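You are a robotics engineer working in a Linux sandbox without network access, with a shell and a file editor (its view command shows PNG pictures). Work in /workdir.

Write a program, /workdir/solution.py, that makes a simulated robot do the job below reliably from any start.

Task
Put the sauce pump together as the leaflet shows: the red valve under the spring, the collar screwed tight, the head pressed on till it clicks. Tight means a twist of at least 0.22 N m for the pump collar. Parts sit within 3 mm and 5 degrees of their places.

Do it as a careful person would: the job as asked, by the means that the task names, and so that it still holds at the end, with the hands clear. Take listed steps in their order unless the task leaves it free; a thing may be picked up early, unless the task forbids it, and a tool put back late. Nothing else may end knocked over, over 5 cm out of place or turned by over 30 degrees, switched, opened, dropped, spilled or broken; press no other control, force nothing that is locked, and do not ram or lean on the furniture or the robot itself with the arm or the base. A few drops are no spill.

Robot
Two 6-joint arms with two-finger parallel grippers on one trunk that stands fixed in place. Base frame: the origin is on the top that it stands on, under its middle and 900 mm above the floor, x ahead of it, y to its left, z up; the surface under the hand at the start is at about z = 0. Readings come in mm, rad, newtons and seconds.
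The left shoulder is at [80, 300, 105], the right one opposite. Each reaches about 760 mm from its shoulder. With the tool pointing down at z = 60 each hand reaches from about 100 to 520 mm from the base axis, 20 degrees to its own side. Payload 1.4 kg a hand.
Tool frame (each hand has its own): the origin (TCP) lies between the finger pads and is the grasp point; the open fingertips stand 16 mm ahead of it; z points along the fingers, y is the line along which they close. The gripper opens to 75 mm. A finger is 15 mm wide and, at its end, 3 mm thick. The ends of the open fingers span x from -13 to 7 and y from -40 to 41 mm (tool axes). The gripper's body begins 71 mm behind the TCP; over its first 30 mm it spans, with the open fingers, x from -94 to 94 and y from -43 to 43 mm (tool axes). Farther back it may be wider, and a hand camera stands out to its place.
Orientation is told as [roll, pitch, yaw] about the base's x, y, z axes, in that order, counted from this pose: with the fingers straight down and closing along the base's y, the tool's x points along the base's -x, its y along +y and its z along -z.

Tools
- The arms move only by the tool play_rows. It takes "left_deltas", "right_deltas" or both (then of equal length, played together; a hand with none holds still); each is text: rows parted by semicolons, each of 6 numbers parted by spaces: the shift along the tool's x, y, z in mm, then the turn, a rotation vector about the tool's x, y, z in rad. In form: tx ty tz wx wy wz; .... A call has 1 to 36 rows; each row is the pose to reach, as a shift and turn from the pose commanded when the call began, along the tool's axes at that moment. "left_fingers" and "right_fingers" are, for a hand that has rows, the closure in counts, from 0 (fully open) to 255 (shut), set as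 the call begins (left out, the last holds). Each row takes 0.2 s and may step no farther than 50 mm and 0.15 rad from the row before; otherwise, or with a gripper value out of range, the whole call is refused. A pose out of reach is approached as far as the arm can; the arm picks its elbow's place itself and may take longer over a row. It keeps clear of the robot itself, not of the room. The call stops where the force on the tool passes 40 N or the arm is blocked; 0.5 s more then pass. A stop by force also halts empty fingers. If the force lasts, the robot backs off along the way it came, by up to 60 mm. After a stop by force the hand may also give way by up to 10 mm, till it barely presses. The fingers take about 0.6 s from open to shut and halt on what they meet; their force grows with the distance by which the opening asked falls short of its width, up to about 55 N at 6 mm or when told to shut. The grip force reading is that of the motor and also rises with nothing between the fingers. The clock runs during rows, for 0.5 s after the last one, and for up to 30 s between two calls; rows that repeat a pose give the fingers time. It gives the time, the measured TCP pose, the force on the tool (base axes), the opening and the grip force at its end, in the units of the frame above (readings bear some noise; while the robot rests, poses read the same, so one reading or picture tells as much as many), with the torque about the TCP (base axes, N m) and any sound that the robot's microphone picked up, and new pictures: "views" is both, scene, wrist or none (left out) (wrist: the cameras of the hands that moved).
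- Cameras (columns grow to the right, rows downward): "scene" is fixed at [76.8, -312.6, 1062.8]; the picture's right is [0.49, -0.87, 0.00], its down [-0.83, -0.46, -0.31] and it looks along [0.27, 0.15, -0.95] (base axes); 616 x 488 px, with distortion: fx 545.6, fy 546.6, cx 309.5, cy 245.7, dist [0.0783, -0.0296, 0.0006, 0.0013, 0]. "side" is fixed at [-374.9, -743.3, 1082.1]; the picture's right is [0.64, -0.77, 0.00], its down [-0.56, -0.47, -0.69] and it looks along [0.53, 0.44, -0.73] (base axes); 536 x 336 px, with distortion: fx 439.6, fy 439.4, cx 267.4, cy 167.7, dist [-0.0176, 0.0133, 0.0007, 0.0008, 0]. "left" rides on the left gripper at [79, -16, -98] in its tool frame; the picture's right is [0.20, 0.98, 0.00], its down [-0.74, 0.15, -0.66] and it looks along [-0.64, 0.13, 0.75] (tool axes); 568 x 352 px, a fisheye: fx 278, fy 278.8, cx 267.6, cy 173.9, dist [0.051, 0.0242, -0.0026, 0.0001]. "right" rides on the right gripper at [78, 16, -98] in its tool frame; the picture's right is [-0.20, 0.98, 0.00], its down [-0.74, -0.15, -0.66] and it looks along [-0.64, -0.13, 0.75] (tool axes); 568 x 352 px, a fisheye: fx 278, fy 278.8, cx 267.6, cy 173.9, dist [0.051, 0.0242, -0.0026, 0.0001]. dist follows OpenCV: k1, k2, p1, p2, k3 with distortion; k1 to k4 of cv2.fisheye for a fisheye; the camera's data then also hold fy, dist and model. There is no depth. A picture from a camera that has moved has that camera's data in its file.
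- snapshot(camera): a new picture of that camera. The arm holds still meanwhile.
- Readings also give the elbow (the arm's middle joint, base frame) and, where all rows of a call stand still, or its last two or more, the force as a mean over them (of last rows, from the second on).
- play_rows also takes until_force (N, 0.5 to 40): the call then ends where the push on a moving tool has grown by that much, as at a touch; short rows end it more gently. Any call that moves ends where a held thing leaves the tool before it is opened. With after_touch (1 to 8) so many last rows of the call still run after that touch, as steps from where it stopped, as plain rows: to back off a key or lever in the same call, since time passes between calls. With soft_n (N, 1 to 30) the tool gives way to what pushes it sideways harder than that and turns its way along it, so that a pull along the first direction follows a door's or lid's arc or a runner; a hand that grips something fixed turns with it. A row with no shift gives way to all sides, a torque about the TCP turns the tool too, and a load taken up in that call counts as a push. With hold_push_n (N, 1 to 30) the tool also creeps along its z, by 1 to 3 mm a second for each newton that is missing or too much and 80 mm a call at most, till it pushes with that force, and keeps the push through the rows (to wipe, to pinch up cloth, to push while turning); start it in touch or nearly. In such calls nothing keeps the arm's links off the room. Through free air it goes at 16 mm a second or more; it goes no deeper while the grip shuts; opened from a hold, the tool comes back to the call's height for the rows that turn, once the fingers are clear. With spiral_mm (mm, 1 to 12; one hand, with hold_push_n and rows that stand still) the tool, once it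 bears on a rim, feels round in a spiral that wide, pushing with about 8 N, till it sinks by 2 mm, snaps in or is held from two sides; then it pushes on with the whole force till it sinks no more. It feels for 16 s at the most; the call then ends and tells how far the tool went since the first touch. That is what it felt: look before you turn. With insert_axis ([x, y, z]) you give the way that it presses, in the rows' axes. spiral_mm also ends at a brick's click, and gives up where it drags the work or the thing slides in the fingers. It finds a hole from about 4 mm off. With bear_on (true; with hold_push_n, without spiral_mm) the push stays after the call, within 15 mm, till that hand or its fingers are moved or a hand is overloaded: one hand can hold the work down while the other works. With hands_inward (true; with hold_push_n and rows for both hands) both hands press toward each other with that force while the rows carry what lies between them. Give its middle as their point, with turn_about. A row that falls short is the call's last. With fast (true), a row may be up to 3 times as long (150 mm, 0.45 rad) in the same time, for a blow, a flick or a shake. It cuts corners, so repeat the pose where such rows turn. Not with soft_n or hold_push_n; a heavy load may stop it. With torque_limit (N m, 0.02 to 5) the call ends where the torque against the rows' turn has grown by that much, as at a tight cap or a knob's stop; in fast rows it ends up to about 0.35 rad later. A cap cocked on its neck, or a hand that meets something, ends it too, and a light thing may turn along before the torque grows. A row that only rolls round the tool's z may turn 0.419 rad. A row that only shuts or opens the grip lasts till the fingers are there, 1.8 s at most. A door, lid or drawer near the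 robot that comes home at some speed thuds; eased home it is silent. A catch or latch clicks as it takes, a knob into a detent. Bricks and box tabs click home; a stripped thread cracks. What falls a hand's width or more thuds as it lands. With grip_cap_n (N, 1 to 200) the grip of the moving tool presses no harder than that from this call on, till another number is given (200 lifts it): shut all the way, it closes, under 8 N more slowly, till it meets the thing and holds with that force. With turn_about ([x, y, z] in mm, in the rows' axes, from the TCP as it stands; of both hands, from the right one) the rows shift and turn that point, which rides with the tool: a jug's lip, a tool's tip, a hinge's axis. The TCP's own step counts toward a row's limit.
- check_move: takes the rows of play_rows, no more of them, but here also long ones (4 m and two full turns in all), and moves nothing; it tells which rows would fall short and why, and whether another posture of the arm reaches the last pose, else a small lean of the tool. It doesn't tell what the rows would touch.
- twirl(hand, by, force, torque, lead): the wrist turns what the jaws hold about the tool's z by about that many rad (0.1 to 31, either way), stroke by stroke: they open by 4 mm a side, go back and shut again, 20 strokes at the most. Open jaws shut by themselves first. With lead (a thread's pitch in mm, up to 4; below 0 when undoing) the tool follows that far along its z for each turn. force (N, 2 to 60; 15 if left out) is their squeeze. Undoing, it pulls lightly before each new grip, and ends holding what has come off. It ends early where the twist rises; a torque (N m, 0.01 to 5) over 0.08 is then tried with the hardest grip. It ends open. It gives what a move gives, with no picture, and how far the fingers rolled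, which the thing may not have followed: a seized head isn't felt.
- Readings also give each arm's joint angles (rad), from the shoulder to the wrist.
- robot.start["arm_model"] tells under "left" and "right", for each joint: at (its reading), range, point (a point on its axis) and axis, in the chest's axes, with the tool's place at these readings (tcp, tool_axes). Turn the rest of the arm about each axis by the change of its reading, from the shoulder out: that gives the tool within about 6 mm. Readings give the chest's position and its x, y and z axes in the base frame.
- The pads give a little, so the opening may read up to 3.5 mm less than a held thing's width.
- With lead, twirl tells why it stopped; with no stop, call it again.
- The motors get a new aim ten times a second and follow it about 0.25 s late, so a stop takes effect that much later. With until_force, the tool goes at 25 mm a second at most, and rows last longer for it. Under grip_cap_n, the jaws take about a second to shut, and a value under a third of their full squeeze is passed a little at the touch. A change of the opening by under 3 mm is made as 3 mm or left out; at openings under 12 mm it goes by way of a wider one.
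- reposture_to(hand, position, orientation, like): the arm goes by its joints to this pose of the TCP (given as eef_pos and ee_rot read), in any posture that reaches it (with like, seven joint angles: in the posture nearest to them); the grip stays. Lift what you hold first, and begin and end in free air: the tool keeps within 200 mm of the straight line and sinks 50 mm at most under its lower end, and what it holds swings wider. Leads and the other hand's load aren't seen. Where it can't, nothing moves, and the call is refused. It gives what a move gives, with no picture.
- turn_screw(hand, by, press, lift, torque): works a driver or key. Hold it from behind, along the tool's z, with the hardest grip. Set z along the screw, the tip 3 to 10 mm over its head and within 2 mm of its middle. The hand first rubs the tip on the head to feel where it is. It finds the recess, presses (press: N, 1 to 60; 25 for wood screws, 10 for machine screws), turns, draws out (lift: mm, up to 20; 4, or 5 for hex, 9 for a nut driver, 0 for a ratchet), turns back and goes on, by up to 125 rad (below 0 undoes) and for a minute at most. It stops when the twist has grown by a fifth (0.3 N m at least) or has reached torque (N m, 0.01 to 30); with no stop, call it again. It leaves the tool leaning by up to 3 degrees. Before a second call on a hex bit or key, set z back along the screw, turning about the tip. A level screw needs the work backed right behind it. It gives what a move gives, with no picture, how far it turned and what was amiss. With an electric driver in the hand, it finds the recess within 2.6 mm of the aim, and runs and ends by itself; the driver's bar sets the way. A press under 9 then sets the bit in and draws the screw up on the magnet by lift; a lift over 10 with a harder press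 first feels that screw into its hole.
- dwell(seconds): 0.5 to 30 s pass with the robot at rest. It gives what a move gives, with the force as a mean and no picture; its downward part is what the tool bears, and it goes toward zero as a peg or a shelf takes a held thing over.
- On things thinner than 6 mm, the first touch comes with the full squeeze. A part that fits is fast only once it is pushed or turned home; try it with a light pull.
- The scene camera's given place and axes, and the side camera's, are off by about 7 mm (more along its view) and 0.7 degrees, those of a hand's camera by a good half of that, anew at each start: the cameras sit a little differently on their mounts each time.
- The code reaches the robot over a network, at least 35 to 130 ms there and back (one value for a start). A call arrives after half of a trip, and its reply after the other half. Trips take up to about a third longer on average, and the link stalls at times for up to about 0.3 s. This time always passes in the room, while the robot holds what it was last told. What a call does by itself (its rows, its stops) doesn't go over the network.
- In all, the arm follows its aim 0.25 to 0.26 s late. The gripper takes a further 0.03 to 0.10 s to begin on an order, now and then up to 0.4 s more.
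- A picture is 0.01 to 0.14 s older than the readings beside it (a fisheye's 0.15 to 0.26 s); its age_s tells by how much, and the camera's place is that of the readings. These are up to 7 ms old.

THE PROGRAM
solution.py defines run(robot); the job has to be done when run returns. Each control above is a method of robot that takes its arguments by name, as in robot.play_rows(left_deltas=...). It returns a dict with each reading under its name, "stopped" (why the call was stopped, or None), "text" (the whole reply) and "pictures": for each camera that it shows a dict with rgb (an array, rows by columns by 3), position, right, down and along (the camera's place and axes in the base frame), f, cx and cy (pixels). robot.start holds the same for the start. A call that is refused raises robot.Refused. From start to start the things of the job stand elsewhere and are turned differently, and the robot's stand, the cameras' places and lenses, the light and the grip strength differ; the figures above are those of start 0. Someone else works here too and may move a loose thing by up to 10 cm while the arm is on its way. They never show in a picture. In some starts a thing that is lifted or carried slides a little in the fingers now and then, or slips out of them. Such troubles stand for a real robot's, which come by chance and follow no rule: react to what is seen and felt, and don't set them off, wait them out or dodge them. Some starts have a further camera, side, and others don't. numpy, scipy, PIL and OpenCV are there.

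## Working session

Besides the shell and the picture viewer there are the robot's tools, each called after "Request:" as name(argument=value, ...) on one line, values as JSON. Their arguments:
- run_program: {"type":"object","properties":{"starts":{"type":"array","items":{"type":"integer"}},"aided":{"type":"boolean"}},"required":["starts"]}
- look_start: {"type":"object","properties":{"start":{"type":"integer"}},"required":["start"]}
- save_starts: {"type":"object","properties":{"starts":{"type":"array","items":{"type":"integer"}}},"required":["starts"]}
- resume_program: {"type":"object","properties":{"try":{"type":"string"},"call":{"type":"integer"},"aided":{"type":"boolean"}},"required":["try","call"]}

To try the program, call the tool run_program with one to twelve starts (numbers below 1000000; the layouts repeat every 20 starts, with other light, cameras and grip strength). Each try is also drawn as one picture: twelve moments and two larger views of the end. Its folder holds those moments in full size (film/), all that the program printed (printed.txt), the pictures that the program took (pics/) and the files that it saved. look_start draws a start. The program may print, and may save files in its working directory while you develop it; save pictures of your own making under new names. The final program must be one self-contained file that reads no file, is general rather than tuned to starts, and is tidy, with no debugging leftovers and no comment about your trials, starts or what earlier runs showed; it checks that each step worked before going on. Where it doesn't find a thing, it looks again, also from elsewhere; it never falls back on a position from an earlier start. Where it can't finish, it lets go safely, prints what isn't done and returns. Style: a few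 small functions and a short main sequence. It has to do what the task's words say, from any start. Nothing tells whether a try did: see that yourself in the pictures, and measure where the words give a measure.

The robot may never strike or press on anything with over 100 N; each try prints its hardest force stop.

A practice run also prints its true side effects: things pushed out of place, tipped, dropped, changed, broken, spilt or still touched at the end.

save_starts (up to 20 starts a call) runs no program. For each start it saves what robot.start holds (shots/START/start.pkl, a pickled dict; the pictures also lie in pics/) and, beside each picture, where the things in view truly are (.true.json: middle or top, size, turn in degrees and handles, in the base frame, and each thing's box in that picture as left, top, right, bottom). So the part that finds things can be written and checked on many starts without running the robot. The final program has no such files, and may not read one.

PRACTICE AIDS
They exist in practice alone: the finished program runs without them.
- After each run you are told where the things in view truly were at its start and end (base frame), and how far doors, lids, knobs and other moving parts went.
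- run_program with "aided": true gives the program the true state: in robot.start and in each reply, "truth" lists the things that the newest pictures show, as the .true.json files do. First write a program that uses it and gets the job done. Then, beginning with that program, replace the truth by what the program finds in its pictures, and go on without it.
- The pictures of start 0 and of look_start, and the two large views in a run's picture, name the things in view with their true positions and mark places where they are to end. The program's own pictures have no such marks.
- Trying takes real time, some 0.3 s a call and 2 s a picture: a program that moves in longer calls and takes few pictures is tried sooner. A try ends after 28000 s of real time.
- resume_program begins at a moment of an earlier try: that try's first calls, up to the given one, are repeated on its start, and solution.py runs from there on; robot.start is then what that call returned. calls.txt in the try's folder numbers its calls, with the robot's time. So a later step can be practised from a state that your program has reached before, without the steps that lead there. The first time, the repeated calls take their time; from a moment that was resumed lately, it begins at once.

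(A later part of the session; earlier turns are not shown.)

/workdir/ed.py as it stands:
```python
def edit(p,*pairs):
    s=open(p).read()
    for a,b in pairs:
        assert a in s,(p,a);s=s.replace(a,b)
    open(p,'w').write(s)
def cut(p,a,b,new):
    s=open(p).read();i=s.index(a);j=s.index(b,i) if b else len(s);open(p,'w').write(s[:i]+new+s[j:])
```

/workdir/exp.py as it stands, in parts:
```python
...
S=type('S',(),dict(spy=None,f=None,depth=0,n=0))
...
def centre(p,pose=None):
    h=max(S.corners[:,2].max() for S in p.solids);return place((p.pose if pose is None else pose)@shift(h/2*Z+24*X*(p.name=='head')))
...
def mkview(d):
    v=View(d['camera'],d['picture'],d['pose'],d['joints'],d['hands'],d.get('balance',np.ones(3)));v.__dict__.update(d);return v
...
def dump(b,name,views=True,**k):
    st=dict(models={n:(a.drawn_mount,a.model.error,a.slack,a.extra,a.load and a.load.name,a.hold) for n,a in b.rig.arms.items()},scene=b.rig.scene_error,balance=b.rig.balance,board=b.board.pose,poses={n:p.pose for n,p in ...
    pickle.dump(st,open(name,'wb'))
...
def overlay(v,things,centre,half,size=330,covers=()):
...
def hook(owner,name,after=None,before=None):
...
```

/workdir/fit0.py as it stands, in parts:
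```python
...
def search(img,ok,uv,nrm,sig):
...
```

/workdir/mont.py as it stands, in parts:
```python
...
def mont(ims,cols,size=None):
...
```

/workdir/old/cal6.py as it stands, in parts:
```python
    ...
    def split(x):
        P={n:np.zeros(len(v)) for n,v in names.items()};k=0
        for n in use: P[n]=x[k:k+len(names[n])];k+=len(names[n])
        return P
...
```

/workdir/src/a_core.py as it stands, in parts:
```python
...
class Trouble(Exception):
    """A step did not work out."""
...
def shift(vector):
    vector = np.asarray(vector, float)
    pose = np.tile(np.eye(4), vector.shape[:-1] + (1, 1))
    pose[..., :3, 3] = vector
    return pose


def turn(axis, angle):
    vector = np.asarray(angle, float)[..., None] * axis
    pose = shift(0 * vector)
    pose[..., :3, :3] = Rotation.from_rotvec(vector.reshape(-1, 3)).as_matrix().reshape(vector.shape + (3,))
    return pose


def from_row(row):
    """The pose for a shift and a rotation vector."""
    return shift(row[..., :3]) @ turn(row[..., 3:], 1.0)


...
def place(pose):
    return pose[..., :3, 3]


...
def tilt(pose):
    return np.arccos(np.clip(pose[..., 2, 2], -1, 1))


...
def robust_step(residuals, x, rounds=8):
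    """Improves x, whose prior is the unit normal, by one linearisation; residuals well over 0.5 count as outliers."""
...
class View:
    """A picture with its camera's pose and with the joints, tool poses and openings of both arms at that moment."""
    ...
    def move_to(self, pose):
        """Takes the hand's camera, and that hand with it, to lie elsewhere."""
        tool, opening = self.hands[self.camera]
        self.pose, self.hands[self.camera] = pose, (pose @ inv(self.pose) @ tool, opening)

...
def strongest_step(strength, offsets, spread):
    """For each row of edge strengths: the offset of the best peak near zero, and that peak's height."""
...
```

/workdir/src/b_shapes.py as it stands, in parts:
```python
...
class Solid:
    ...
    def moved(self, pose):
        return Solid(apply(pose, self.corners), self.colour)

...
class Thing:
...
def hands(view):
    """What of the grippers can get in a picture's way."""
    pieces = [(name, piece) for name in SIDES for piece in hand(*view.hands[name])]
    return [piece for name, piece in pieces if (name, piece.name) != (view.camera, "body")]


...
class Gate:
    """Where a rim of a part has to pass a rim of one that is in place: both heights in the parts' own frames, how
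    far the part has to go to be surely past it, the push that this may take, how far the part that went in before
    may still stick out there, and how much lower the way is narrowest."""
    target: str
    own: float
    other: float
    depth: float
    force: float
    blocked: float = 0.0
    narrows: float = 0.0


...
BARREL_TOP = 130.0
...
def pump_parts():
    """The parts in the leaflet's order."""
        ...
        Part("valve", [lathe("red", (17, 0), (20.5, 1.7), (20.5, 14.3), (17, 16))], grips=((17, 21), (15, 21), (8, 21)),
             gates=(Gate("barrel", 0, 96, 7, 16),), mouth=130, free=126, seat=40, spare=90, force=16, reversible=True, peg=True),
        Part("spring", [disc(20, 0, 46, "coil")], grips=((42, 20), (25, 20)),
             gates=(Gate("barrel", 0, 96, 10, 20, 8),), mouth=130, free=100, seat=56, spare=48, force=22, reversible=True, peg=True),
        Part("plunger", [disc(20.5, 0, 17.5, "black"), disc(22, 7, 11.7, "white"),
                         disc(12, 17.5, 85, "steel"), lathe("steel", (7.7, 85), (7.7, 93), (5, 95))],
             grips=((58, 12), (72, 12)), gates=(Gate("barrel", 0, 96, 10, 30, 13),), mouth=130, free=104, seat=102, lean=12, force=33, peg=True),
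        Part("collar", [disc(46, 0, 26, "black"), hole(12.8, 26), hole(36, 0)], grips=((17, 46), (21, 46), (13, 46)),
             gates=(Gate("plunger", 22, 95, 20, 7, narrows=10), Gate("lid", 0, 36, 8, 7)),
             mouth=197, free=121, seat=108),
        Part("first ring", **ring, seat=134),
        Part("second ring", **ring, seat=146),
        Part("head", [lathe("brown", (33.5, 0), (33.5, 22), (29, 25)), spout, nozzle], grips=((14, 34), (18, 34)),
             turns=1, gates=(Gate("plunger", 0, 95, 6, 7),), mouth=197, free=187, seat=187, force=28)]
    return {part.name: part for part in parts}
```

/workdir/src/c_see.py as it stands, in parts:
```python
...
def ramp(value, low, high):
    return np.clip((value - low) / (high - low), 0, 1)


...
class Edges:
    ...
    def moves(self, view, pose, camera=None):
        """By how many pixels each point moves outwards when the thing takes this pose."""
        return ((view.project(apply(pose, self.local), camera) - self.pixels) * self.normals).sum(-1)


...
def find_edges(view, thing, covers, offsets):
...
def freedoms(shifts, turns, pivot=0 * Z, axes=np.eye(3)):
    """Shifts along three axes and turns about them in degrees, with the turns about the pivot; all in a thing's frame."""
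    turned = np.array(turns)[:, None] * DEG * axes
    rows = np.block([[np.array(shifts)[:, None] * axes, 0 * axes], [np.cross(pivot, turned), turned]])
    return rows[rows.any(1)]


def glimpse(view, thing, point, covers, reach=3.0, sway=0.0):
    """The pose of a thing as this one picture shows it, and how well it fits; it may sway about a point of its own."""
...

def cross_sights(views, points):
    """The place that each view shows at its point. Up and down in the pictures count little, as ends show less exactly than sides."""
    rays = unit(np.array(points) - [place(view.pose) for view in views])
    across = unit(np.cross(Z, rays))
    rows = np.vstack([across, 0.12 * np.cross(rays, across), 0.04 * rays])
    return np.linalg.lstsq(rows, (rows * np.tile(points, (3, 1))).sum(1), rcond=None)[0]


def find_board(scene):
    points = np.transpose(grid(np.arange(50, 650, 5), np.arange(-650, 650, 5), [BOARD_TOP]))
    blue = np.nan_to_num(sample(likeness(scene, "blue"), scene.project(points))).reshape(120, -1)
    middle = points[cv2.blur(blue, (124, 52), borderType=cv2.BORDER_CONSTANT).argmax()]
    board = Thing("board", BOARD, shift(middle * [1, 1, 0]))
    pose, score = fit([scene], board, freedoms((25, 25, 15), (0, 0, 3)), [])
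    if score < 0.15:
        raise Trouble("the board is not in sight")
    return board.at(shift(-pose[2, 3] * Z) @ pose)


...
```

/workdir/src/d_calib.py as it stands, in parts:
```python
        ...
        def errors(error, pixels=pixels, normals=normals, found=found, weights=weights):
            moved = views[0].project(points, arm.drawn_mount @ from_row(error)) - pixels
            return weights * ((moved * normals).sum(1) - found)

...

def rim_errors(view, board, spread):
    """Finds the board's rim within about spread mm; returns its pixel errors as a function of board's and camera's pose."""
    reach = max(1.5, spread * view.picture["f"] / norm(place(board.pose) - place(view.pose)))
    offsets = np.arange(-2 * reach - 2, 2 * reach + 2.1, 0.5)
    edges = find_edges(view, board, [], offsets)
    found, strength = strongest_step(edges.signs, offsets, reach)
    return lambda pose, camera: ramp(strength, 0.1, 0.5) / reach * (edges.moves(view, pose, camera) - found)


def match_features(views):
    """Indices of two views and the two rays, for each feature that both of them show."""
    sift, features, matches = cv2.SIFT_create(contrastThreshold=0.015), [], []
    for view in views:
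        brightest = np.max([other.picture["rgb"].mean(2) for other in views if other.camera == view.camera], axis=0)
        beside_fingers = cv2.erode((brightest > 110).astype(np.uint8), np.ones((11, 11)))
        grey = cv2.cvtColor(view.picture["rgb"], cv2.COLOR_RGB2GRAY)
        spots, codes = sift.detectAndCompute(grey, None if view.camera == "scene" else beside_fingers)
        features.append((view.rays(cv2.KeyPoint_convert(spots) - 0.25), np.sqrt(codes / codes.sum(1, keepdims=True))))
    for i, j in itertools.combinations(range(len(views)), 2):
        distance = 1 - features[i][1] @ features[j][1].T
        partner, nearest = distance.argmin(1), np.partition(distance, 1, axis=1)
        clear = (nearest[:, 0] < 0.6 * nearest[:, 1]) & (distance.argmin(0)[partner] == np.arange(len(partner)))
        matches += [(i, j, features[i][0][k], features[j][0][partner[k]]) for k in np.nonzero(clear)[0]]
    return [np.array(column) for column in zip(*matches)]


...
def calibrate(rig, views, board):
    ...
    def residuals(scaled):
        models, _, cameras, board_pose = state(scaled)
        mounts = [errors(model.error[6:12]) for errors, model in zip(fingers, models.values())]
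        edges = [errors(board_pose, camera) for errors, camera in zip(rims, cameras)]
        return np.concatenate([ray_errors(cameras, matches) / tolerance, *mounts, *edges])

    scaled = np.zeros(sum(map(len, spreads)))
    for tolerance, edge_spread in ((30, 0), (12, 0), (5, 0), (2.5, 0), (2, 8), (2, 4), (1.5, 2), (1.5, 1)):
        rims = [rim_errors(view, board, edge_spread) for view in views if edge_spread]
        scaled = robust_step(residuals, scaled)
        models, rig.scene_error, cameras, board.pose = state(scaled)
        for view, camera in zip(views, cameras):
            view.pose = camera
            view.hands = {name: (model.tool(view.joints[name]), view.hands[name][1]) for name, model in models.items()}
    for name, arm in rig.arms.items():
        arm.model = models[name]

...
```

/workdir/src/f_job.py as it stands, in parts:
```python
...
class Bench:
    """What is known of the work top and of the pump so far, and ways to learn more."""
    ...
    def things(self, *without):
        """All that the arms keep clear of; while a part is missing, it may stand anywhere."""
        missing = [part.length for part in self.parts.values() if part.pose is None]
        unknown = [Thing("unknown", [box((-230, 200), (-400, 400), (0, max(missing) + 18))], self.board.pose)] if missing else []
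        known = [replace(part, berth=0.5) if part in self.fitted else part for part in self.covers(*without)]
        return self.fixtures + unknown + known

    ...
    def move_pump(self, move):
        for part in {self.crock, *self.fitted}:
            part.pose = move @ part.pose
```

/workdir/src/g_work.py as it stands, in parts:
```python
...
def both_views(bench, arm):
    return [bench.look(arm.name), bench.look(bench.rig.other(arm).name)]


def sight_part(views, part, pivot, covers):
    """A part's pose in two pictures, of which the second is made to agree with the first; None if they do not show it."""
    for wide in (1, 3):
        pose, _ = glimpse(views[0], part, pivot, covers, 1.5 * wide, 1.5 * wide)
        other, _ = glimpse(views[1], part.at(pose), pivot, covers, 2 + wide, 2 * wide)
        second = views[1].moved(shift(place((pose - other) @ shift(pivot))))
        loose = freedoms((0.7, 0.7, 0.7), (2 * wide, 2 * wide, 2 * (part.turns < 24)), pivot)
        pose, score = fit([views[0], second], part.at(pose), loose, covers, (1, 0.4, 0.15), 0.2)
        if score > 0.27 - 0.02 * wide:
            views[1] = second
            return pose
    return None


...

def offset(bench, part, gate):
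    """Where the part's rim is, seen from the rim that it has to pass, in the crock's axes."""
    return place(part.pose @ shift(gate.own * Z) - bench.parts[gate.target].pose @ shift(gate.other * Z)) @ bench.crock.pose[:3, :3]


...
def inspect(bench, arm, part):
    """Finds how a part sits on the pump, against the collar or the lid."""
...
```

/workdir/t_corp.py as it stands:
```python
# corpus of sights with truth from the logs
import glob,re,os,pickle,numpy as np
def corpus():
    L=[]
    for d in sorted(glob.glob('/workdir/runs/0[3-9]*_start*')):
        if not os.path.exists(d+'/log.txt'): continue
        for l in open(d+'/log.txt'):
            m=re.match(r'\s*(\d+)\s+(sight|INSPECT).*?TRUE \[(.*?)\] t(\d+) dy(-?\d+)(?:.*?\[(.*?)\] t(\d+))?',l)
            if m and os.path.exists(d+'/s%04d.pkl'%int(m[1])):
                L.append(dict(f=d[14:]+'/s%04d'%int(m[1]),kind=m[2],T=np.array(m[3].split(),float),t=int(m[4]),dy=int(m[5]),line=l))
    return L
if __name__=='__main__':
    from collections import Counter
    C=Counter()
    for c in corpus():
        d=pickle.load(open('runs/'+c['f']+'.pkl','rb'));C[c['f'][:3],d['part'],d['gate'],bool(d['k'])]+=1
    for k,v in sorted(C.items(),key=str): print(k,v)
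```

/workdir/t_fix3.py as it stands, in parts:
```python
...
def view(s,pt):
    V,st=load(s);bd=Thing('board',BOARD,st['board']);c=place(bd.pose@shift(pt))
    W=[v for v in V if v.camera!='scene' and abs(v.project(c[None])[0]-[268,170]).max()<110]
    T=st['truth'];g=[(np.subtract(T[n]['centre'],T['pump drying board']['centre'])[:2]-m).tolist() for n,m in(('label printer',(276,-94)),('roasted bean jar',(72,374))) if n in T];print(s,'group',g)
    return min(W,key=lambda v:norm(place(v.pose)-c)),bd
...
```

```bash
cd /workdir && cat > p1.py <<'E'
from ed import *
cut('src/c_see.py','def cross_sights(','def find_board(','''def outline_errors(view, thing, covers, spread):
    """Finds a thing's outline within about spread mm; returns its errors, in spreads, as a function of its and the camera's pose."""
    reach = max(1.5, spread * view.picture["f"] / norm(place(thing.pose) - place(view.pose)))
    offsets = np.arange(-2 * reach - 2, 2 * reach + 2.1, 0.5)
    edges = find_edges(view, thing, covers, offsets)
    found, strength = strongest_step(edges.signs, offsets, reach)
    return lambda pose, camera: ramp(strength, 0.1, 0.5) / reach * (edges.moves(view, pose, camera) - found)


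def fit_pair(views, things, looses, points, covers, wide=1.0, riding=False):
    """The poses of a part and of what it goes on that two pictures agree on, each with how well it fits.

    The looses are their freedoms, and the points lie where they matter. If riding, the part follows the other thing."""
    def state(x):
        own, other, camera = (from_row(some @ loose) for some, loose in zip(np.split(x, cuts), looses))
        poses = [things[0].pose @ own, things[1].pose @ other]
        poses[0] = poses[1] @ inv(things[1].pose) @ poses[0] if riding else poses[0]
        return poses, [views[0].pose, second @ camera]

    def residuals(x):
        poses, cameras = state(x)
        return 0.4 * np.concatenate([errors(poses[j], cameras[k]) for (k, j), errors in outlines.items()])

    looses = [*looses, freedoms((2.5, 2.5, 2.5), (0.3, 0.3, 0.3), 170 * Z)]
    cuts, second, outlines = np.cumsum([len(loose) for loose in looses[:2]]), views[1].pose, {}
    x, scores = np.zeros(sum(map(len, looses))), np.zeros((2, 2))
    for reach, (k, j) in itertools.product((wide, 0.4), ((0, 1), (1, 1), (0, 0), (1, 0))):
        poses, cameras = state(x)
        views[1].move_to(cameras[1])
        around, sway = covers + [things[1 - j].at(poses[1 - j])], abs(looses[j][:, 3:]).max() / DEG
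        seen, scores[k, j] = glimpse(views[k], things[j].at(poses[j]), points[j], around, reach * (1.5 + 1.5 * j), reach * sway)
        outlines[k, j] = outline_errors(views[k], things[j].at(seen), around, 0.7)
        x = robust_step(residuals, x)
    views[1].move_to(second)
    return [*zip(state(x)[0], scores.mean(0))]


''')
cut('src/d_calib.py','def rim_errors(','def match_features(','')
edit('src/d_calib.py',('rim_errors(view, board, edge_spread)','outline_errors(view, board, [], edge_spread)'))
edit('src/b_shapes.py',
('''    """Where a rim of a part has to pass a rim of one that is in place: both heights in the parts' own frames, how
    far the part has to go to be surely past it, the push that this may take, how far the part that went in before
    may still stick out there, and how much lower the way is narrowest."""''',
'''    """Where a rim of a part has to pass a rim of one that is in place: both heights in the parts' own frames, how
    far the part has to go to be surely past it, the push that this may take, how far the part that went in before
    may still stick out there, and how much lower the way is narrowest."""'''),
('Gate("lid", 0, 36, 8, 7)','Gate("barrel", 0, 96, 8, 7)'))
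cut('src/g_work.py','def sight_part(','def offset(','''@cache
def joined(target, *others):
    return target.solids + [solid.moved(shift((part.seat - target.seat) * Z)) for part in others for solid in part.solids]


def landmark(bench, target):
    """A part of the pump together with the fitted ones that show where it is; with its freedoms and the other things."""
    names = {"barrel": ["lid"], "plunger": ["collar", "first ring", "second ring"]}.get(target.name, [])
    others = [bench.parts[name] for name in names if bench.parts[name] in bench.fitted]
    sway, spin = ((0.8 if others else 2.5), 0) if target.name == "plunger" else (0.4, 1.5)
    loose = freedoms((2.5, 2.5, 1.5), (sway, sway, spin), (BARREL_TOP - 10 - target.seat) * Z)
    return Thing(target.name, joined(target, *others), target.pose), loose, bench.covers(target, *others)


def sight_on_pump(bench, arm, part, loose, pivot, target, height):
    """With both hands' cameras: how a part lies at the pump, as this arm has it. The pump's pose is brought up to date."""
    marks, marks_loose, covers = landmark(bench, target)
    views, point, tries = both_views(bench, arm), height * Z, []
    for wide in (1, 3):
        tries.append(fit_pair(views, [part, marks], [wide * loose, marks_loose], [pivot, point],
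                              [cover for cover in covers if cover is not part], wide, part is not arm.load))
        if min(score for _, score in tries[0]) > 0.3:
            break
    (pose, score), (target_pose, target_score) = max(tries, key=lambda fits: fits[0][1] * fits[1][1] * (1.25 if fits is tries[0] else 1))
    if target_score < 0.12 or target is bench.crock and norm(place(target_pose - target.pose)) > 9:
        raise Trouble(f"the {target.name} is not where it was")
    if target is not bench.crock:  # its glaze mirrors the board, so it shows less exactly from here than from above
        at = shift((BARREL_TOP - 10 - target.seat) * Z if target.name == "plunger" else point)
        bench.move_pump(target_pose @ at @ turn(Z, yaw(inv(target.pose) @ target_pose)) @ inv(target.pose @ at) if False else
                        shift(place((target_pose - target.pose) @ at)))
        target.pose = target_pose if target.name == "plunger" else target.pose
    return pose, score


def sight(bench, arm, gate, entered=False):
    """Brings the poses of the held part and of the pump up to date."""
    part, pivot = arm.load, place(inv(arm.hold) @ shift(PINCH))[2] * Z
    loose = np.vstack([freedoms((1.5, 0.4, 1.5), (0.8, 2, 0.8), pivot, arm.hold[:3, :3]), freedoms(0 * Z, 2 * (part.turns < 24) * Z)])
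    pose, score = sight_on_pump(bench, arm, part, loose, pivot, bench.parts[gate.target], gate.other)
    if score > 0.2:
        part.pose, arm.hold = pose, inv(arm.pose()) @ pose
    elif not entered:
        raise Trouble(f"the {part.name} is not in the fingers as it should be")


''')
E
PYTHONPATH=. python p1.py
cat > t_s.py <<'E'
# replay saved sights: python t_s.py eval [filter] | python t_s.py run n n ...
from exp import *
from t_corp import corpus
def load(f):
    d=pickle.load(open('/workdir/runs/%s.pkl'%f,'rb'));V=[mkview(v) for v in d['views']]
    b=Bench.__new__(Bench);b.parts=pump_parts();b.crock=b.parts['crock'];b.views=V
    for n,p in d['poses'].items(): b.parts[n].pose=p
    b.fitted=[b.parts[n] for n in d['fitted']];return b,V,d
hook(dev,'fit_pair',lambda r,V,*a,**k:S.R.append(r))
def redo(f,pic=False):
    b,V,d=load(f);part=b.parts[d['part']];tool=V[0].hands[V[0].camera][0];held=d['gate'] is not None;S.R=[]
    arm=type('A',(),dict(name=0,hold=d['hold'],load=part if held else None,pose=lambda s:tool))()
    dev.both_views=lambda *a:list(V);dev.watch=lambda *a:0;ok=''
    try: dev.sight(b,arm,part.gates[d['gate']],**d['k']) if held else dev.inspect(b,arm,part)
    except Trouble as e: ok=str(e)
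    im=None
    if pic:
        t=b.parts[part.gates[d['gate']].target] if held else inspector(b,part);m,_,cov=landmark(b,t);cov=[c for c in cov if c is not part]
        c=place(t.pose@shift(part.gates[d['gate']].other*Z))+5*Z if held else place(part.pose@shift(part.length*Z/2))
        V[1].move_to(S.cam)
        im=mont([overlay(v,[part,m],c,80 if part.name=='lid' else 46 if held else 70,300,cov) for v in V],2)
    return b,part,d,ok,im
_mv=View.move_to
def mv(v,p): S.cam=v.pose;_mv(v,p)
View.move_to=mv
def one(c):
    t0=time.process_time()
    try: b,p,d,ok,_=redo(c['f'])
    except IndexError: return None
    L=inv(b.crock.pose)@p.pose;e=centre(p)-place(b.crock.pose)-[0,0,p.length/2]-c['T']
    if p.name=='head': e-=24*p.pose[:3,0]
    m=re.search(r'at \[(.*?)\] t([\d.]+)',c['line'])
    return dict(c,part=p.name,gate=d['gate'],ent=bool(d['k']),e=e,tilt=tilt(p.pose)/DEG,ok=ok,sc=[[round(float(s),2) for _,s in r] for r in S.R],cpu=time.process_time()-t0,old=m and float(m[2]))
import re
if __name__=='__main__':
    if sys.argv[1]=='eval':
        from multiprocessing import Pool
        C=[c for c in corpus() if re.search(sys.argv[2],c['f'])];N=sys.argv[3].split(',') if len(sys.argv)>3 else None
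        def keep(c):
            d=pickle.load(open('runs/'+c['f']+'.pkl','rb'));return (N is None or d['part'].split()[-1] in N) and (d['gate'] is None)==('INSP' in os.environ)
        R=[r for r in Pool(2).map(one,[c for c in C if keep(c)],4) if r];pickle.dump(R,open('v/eval.pkl','wb'))
        for k in sorted({(r['part'],r['gate'],r['ent']) for r in R},key=str):
            Q=[r for r in R if (r['part'],r['gate'],r['ent'])==k];E=np.array([r['e'] for r in Q]);xy=norm(E[:,:2],axis=1);dt=np.array([r['tilt']-r['t'] for r in Q])
            print(k,len(Q),'xy med %.1f p90 %.1f max %.1f | z mean %.1f sd %.1f | tilt med %.1f max %.1f | trouble %d wide %d cpu %.1f'%(np.median(xy),np.quantile(xy,.9),xy.max(),E[:,2].mean(),E[:,2].std(),np.median(abs(dt)),abs(dt).max(),sum(bool(r['ok']) for r in Q),sum(len(r['sc'])>1 for r in Q),np.mean([r['cpu'] for r in Q])))
    else:
        I=[]
        for n in sys.argv[2:]:
            f=n if '/' in n else sys.argv[1]+'/s%04d'%int(n);b,p,d,ok,im=redo(f,True);I.append(im);print(f,p.name,[[round(float(s),2) for _,s in r] for r in S.R],ok)
        cv2.imwrite('v/a.jpg',mont(I,2))
E
time python t_s.py eval '^04[2]'
```

```text
('barrel', 0, False) 51 xy med 3.7 p90 6.7 max 9.5 | z mean -3.9 sd 3.3 | tilt med 3.8 max 13.3 | trouble 0 wide 0 cpu 0.5
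('barrel', 0, True) 16 xy med 5.9 p90 9.2 max 13.2 | z mean -5.1 sd 2.8 | tilt med 4.0 max 13.8 | trouble 0 wide 0 cpu 0.5
('collar', 0, False) 5 xy med 1.8 p90 2.3 max 2.3 | z mean 0.1 sd 0.2 | tilt med 0.6 max 1.0 | trouble 0 wide 5 cpu 0.8
('collar', 0, True) 2 xy med 1.9 p90 2.9 max 3.2 | z mean 0.1 sd 0.1 | tilt med 0.4 max 0.7 | trouble 1 wide 2 cpu 0.7
('collar', 1, False) 11 xy med 1.4 p90 1.6 max 1.7 | z mean 0.7 sd 0.3 | tilt med 0.6 max 1.9 | trouble 0 wide 0 cpu 0.5
('collar', 1, True) 3 xy med 1.6 p90 1.8 max 1.8 | z mean 0.6 sd 0.3 | tilt med 0.2 max 0.5 | trouble 0 wide 0 cpu 0.5
('first ring', 0, False) 21 xy med 3.2 p90 4.4 max 5.9 | z mean 0.9 sd 0.5 | tilt med 1.1 max 3.3 | trouble 0 wide 3 cpu 0.6
('first ring', 0, True) 5 xy med 3.5 p90 4.3 max 4.4 | z mean 1.6 sd 0.5 | tilt med 1.9 max 2.4 | trouble 0 wide 0 cpu 0.5
('head', 0, False) 3 xy med 10.1 p90 10.7 max 10.8 | z mean -8.3 sd 1.8 | tilt med 0.7 max 1.0 | trouble 0 wide 1 cpu 0.9
('head', 0, True) 1 xy med 8.7 p90 8.7 max 8.7 | z mean -9.0 sd 0.0 | tilt med 0.1 max 0.1 | trouble 0 wide 1 cpu 1.2
('lid', 0, False) 14 xy med 1.5 p90 2.4 max 3.0 | z mean 0.2 sd 0.7 | tilt med 0.7 max 1.3 | trouble 0 wide 0 cpu 0.5
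('lid', 0, True) 6 xy med 1.2 p90 2.5 max 3.1 | z mean 0.2 sd 0.7 | tilt med 0.8 max 1.1 | trouble 0 wide 0 cpu 0.5
('plunger', 0, False) 7 xy med 0.9 p90 1.4 max 1.4 | z mean 1.5 sd 0.5 | tilt med 0.3 max 0.9 | trouble 0 wide 3 cpu 0.8
('plunger', 0, True) 2 xy med 0.8 p90 1.1 max 1.1 | z mean 1.5 sd 1.0 | tilt med 0.4 max 0.4 | trouble 0 wide 2 cpu 1.0
('second ring', 0, False) 4 xy med 15.1 p90 16.3 max 16.5 | z mean -5.2 sd 0.8 | tilt med 1.3 max 2.4 | trouble 0 wide 0 cpu 0.6
('second ring', 0, True) 1 xy med 16.5 p90 16.5 max 16.5 | z mean -2.8 sd 0.0 | tilt med 0.7 max 0.7 | trouble 0 wide 0 cpu 0.6
('spring', 0, False) 21 xy med 1.0 p90 1.4 max 2.1 | z mean 0.1 sd 0.5 | tilt med 1.6 max 4.2 | trouble 0 wide 0 cpu 0.5
('spring', 0, True) 7 xy med 1.0 p90 1.6 max 2.1 | z mean -0.1 sd 1.1 | tilt med 2.3 max 7.3 | trouble 0 wide 0 cpu 0.5
('valve', 0, False) 6 xy med 0.7 p90 1.3 max 1.3 | z mean 0.5 sd 0.5 | tilt med 1.6 max 1.9 | trouble 0 wide 0 cpu 0.5
('valve', 0, True) 2 xy med 1.0 p90 1.3 max 1.3 | z mean -0.2 sd 0.4 | tilt med 1.1 max 1.4 | trouble 0 wide 2 cpu 0.8
real	0m54.557s
user	1m43.501s
sys	0m1.074s
```

```bash
cd /workdir && cat > t_e2.py <<'E'
import pickle,sys,numpy as np
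np.set_printoptions(precision=1,suppress=True)
for r in pickle.load(open('v/eval.pkl','rb')):
    if r['part'].split()[-1] in sys.argv[1].split(',') and (len(sys.argv)<3 or np.linalg.norm(r['e'][:2])>float(sys.argv[2]) or abs(r['tilt']-r['t'])>2*float(sys.argv[2]) or r['ok']): print(r['f'].replace('_start',' '),r['gate'],'E'*r['ent'],r['e'],'T',r['T'],'tilt %.1f/%d old %s'%(r['tilt'],r['t'],r['old']),r['sc'],r['ok'])
E
python t_e2.py barrel | awk 'NR%2'
```

```text
042 123/s0119 0  [ 0.7  0.4 -2.6] T [  1.  -2. 137.] tilt 1.0/2 old 1.4 [[0.39, 0.63]] 
042 123/s0127 0  [ 1.2 -0.3 -1.1] T [ -3.   0. 126.] tilt 0.8/1 old 1.3 [[0.4, 0.62]] 
042 123/s0134 0  [ 1.1 -0.5 -1.3] T [ -3.   2. 126.] tilt 0.6/2 old 0.8 [[0.42, 0.6]] 
042 123/s0151 0  [ 2.6 -1.9 -2.4] T [ -4.   4. 126.] tilt 1.2/5 old 0.8 [[0.42, 0.59]] 
042 123/s0170 0  [ 3.5 -3.4 -4.4] T [ -6.   6. 129.] tilt 1.5/8 old 1.1 [[0.43, 0.6]] 
042 123/s0190 0 E [ 6.  -5.4 -5.5] T [ -1.   6. 121.] tilt 1.3/9 old 3.0 [[0.41, 0.58]] 
042 123/s0199 0  [ 4.5 -5.  -7.1] T [ -4.   4. 133.] tilt 1.2/11 old 0.3 [[0.41, 0.61]] 
042 123/s0217 0 E [ 7.1 -7.  -7.4] T [ -2.   4. 120.] tilt 1.0/11 old 2.0 [[0.39, 0.58]] 
042 123/s0225 0  [ 6.7 -6.5 -9.6] T [ -7.  10. 137.] tilt 0.7/14 old 0.6 [[0.39, 0.62]] 
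042 126/s0100 0  [0.7 0.6 0.5] T [ -3.  -2. 135.] tilt 1.2/1 old 2.6 [[0.43, 0.52]] 
042 126/s0108 0  [ 1.3 -1.2 -2.3] T [ -3.   0. 128.] tilt 0.3/3 old 0.4 [[0.45, 0.57]] 
042 126/s0114 0  [ 1.1 -2.3 -3.2] T [ -3.   2. 127.] tilt 0.6/3 old 0.9 [[0.43, 0.56]] 
042 126/s0133 0  [ 2.5 -3.3 -5.7] T [ -6.   4. 129.] tilt 1.5/7 old 1.1 [[0.43, 0.55]] 
042 126/s0153 0 E [ 4.  -5.7 -7.1] T [  2.   4. 120.] tilt 1.9/7 old 1.3 [[0.4, 0.51]] 
042 126/s0161 0  [ 2.8 -4.2 -6.4] T [ -4.   4. 131.] tilt 1.3/6 old 1.1 [[0.45, 0.55]] 
042 126/s0179 0 E [ 4.4 -7.2 -8.5] T [  3.   9. 123.] tilt 1.6/10 old 2.6 [[0.38, 0.52]] 
042 126/s0187 0  [ 3.9 -5.1 -8.5] T [ -2.   5. 134.] tilt 1.1/8 old 1.3 [[0.44, 0.5]] 
042 126/s0194 0  [ 3.5 -4.8 -8.4] T [ -2.   4. 133.] tilt 0.8/6 old 0.4 [[0.44, 0.5]] 
042 126/s0214 0  [ 3.2 -4.3 -6.2] T [ -4.   7. 131.] tilt 1.2/8 old 1.6 [[0.39, 0.52]] 
042 126/s0222 0  [ 3.9 -4.9 -7.9] T [ -3.   6. 133.] tilt 0.9/8 old 1.6 [[0.42, 0.51]] 
042 126/s0241 0 E [ 4.5 -5.6 -6.5] T [  0.   7. 123.] tilt 1.5/5 old 1.0 [[0.37, 0.47]] 
042 126/s0249 0  [ 3.6 -5.  -6.7] T [ -4.   4. 130.] tilt 1.1/7 old 1.2 [[0.41, 0.49]] 
042 126/s0271 0  [ 2.7 -3.9 -6.9] T [ -2.   5. 131.] tilt 0.8/6 old 1.0 [[0.4, 0.49]] 
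042 126/s0278 0  [ 1.8 -3.2 -4. ] T [  1.   4. 130.] tilt 1.2/5 old 1.0 [[0.42, 0.49]] 
042 126/s0296 0 E [ 2.5 -3.1 -2. ] T [  3.   2. 120.] tilt 1.4/3 old 1.1 [[0.43, 0.46]] 
042 126/s0304 0  [ 1.3 -1.7 -2.1] T [ -2.   2. 127.] tilt 1.1/4 old 1.4 [[0.42, 0.48]] 
042 126/s0319 0 E [ 0.8 -0.9  0.6] T [  0.  -1. 105.] tilt 1.1/1 old 1.2 [[0.39, 0.39]] 
042 133/s0119 0  [-0.4 -0.2  0.1] T [  0.  -3. 125.] tilt 0.3/1 old 0.3 [[0.36, 0.6]] 
042 133/s0126 0  [-0.3  0.4  0.2] T [  1.   1. 127.] tilt 0.7/1 old 0.6 [[0.36, 0.63]] 
042 133/s0144 0 E [ 0.2  1.  -3.4] T [  2.   0. 114.] tilt 0.9/2 old 1.8 [[0.33, 0.62]] 
042 133/s0152 0  [0.2 0.3 0.4] T [  0.  -1. 125.] tilt 0.4/2 old 0.2 [[0.37, 0.65]] 
042 139/s0109 0  [-0.7  0.2 -0.1] T [ -2.   3. 134.] tilt 1.0/2 old 0.5 [[0.34, 0.61]] 
042 139/s0116 0  [ 1.  -0.1 -0.2] T [ -2.   0. 124.] tilt 0.6/1 old 0.5 [[0.38, 0.57]] 
042 139/s0131 0 E [ 0.7  1.1 -0. ] T [ -1.   0. 106.] tilt 0.4/1 old 1.0 [[0.34, 0.59]] 
```

```bash
cd /workdir && python t_e2.py ring,collar | cut -c1-150 | awk 'NR%2' && python t_s.py 0 042_start139/s0621 042_start139/s0628 042_start139/s0454 042_start139/s0474 042_start139/s0235 042_start139/s0264 $(python t_e2.py ring | grep " 126/" | awk 'NR==2||NR==6{print "042_start"$2}')
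```

```text
042 126/s0597 0  [ 0.4  0.6 -0.3] T [ -1.   0. 213.] tilt 0.8/1 old 0.8 [[0.36, 0.24], [0.37, 0.24]] 
042 126/s0604 0  [1.3 0.6 0.3] T [  1.   0. 179.] tilt 0.5/1 old 0.5 [[0.39, 0.22], [0.39, 0.22]] 
042 126/s0621 1  [-0.7  0.2  0.8] T [  1.  -2. 135.] tilt 0.1/2 old 1.1 [[0.43, 0.49]] 
042 126/s0627 1  [-0.  -0.2  0.3] T [  1.   0. 136.] tilt 1.1/2 old 1.3 [[0.46, 0.45]] 
042 126/s0749 0  [ 2.  -1.2  1. ] T [ -5.   3. 212.] tilt 0.4/1 old 1.8 [[0.38, 0.44]] 
042 126/s0756 0  [ 1.4 -0.4  0.4] T [ -2.   9. 202.] tilt 0.9/4 old 0.6 [[0.29, 0.48], [0.31, 0.47]] 
042 126/s0793 0 E [ 1.9 -2.9  1.7] T [-13.  -7. 202.] tilt 1.1/3 old 1.8 [[0.36, 0.43]] 
042 126/s0801 0  [ 2.5 -2.   0.1] T [  1.   6. 206.] tilt 0.6/3 old 0.7 [[0.29, 0.43], [0.29, 0.43]] 
042 126/s0845 0  [ 2.2 -3.2  1.4] T [  1.   6. 203.] tilt 0.7/3 old 0.9 [[0.32, 0.42]] 
042 126/s0852 0  [ 2.3 -2.8  0.8] T [ -3.   4. 203.] tilt 0.5/1 old 0.7 [[0.33, 0.4]] 
042 126/s0894 0 E [ 1.4 -2.6  1.4] T [-12.   8. 224.] tilt 8.6/11 old 8.7 [[0.36, 0.38]] 
042 126/s0903 0  [ 2.4 -2.4  1.8] T [  0.   6. 202.] tilt 0.9/4 old 1.5 [[0.36, 0.44]] 
042 126/s0911 0  [ 2.5 -3.1  1.5] T [  0.   5. 205.] tilt 0.6/3 old 0.6 [[0.38, 0.43]] 
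042 126/s0952 0  [ 2.4 -2.6  0.5] T [ -2.   6. 204.] tilt 0.7/2 old 1.0 [[0.3, 0.41], [0.31, 0.41]] 
042 126/s0958 0  [ 1.  -3.8  0.9] T [ -1.   9. 204.] tilt 1.0/2 old 1.2 [[0.35, 0.43]] 
042 139/s0450 0  [ 1.2 -2.   0.1] T [ -2.   4. 211.] tilt 0.4/1 old 0.5 [[0.38, 0.25], [0.39, 0.25]] 
042 139/s0467 0 E [ 2.1 -2.4  0. ] T [  0.  -2. 155.] tilt 0.8/1 old 1.6 [[0.37, 0.12], [0.38, 0.11]] the plunger is not where it was
042 139/s0474 1  [ 0.5 -0.7  0.5] T [  1.   3. 133.] tilt 0.4/1 old 0.3 [[0.44, 0.51]] 
042 139/s0481 1  [ 1.1 -0.8  0.8] T [ -2.   2. 134.] tilt 0.6/1 old 0.5 [[0.41, 0.5]] 
042 139/s0503 1  [ 1.4 -0.6  0.3] T [ -4.   0. 136.] tilt 1.0/1 old 0.6 [[0.39, 0.53]] 
042 139/s0509 1  [ 1.7 -0.4  0.7] T [ -3.   1. 133.] tilt 2.0/2 old 1.7 [[0.41, 0.53]] 
042 139/s0519 1 E [ 1.5 -0.6  1. ] T [ -1.   0. 120.] tilt 1.2/1 old 1.0 [[0.45, 0.54]] 
042 139/s0625 0  [ 0.6 -0.4  0.2] T [  0.   0. 202.] tilt 0.1/1 old 0.6 [[0.47, 0.45]] 
042 139/s0647 0 E [ 0.6 -1.5  0.9] T [  1.   0. 178.] tilt 0.6/1 old 0.5 [[0.39, 0.46]] 
042 139/s0707 0  [  0.6 -14.5  -6.6] T [ -1.   3. 200.] tilt 0.2/1 old 0.9 [[0.49, 0.43]] 
042 139/s0713 0  [ -0.1 -16.5  -4.7] T [ -1.   3. 204.] tilt 1.0/2 old 1.2 [[0.49, 0.42]] 
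042_start139/s0621 first ring [[0.47, 0.44]] 
042_start139/s0628 first ring [[0.47, 0.44]] 
042_start139/s0454 collar [[0.41, 0.23], [0.4, 0.22]] 
042_start139/s0474 collar [[0.44, 0.51]] 
042_start139/s0235 spring [[0.34, 0.59]] 
042_start139/s0264 spring [[0.43, 0.59]] 
042_start126/s0753 first ring [[0.35, 0.46]] 
042_start126/s0798 first ring [[0.35, 0.41]] 
```

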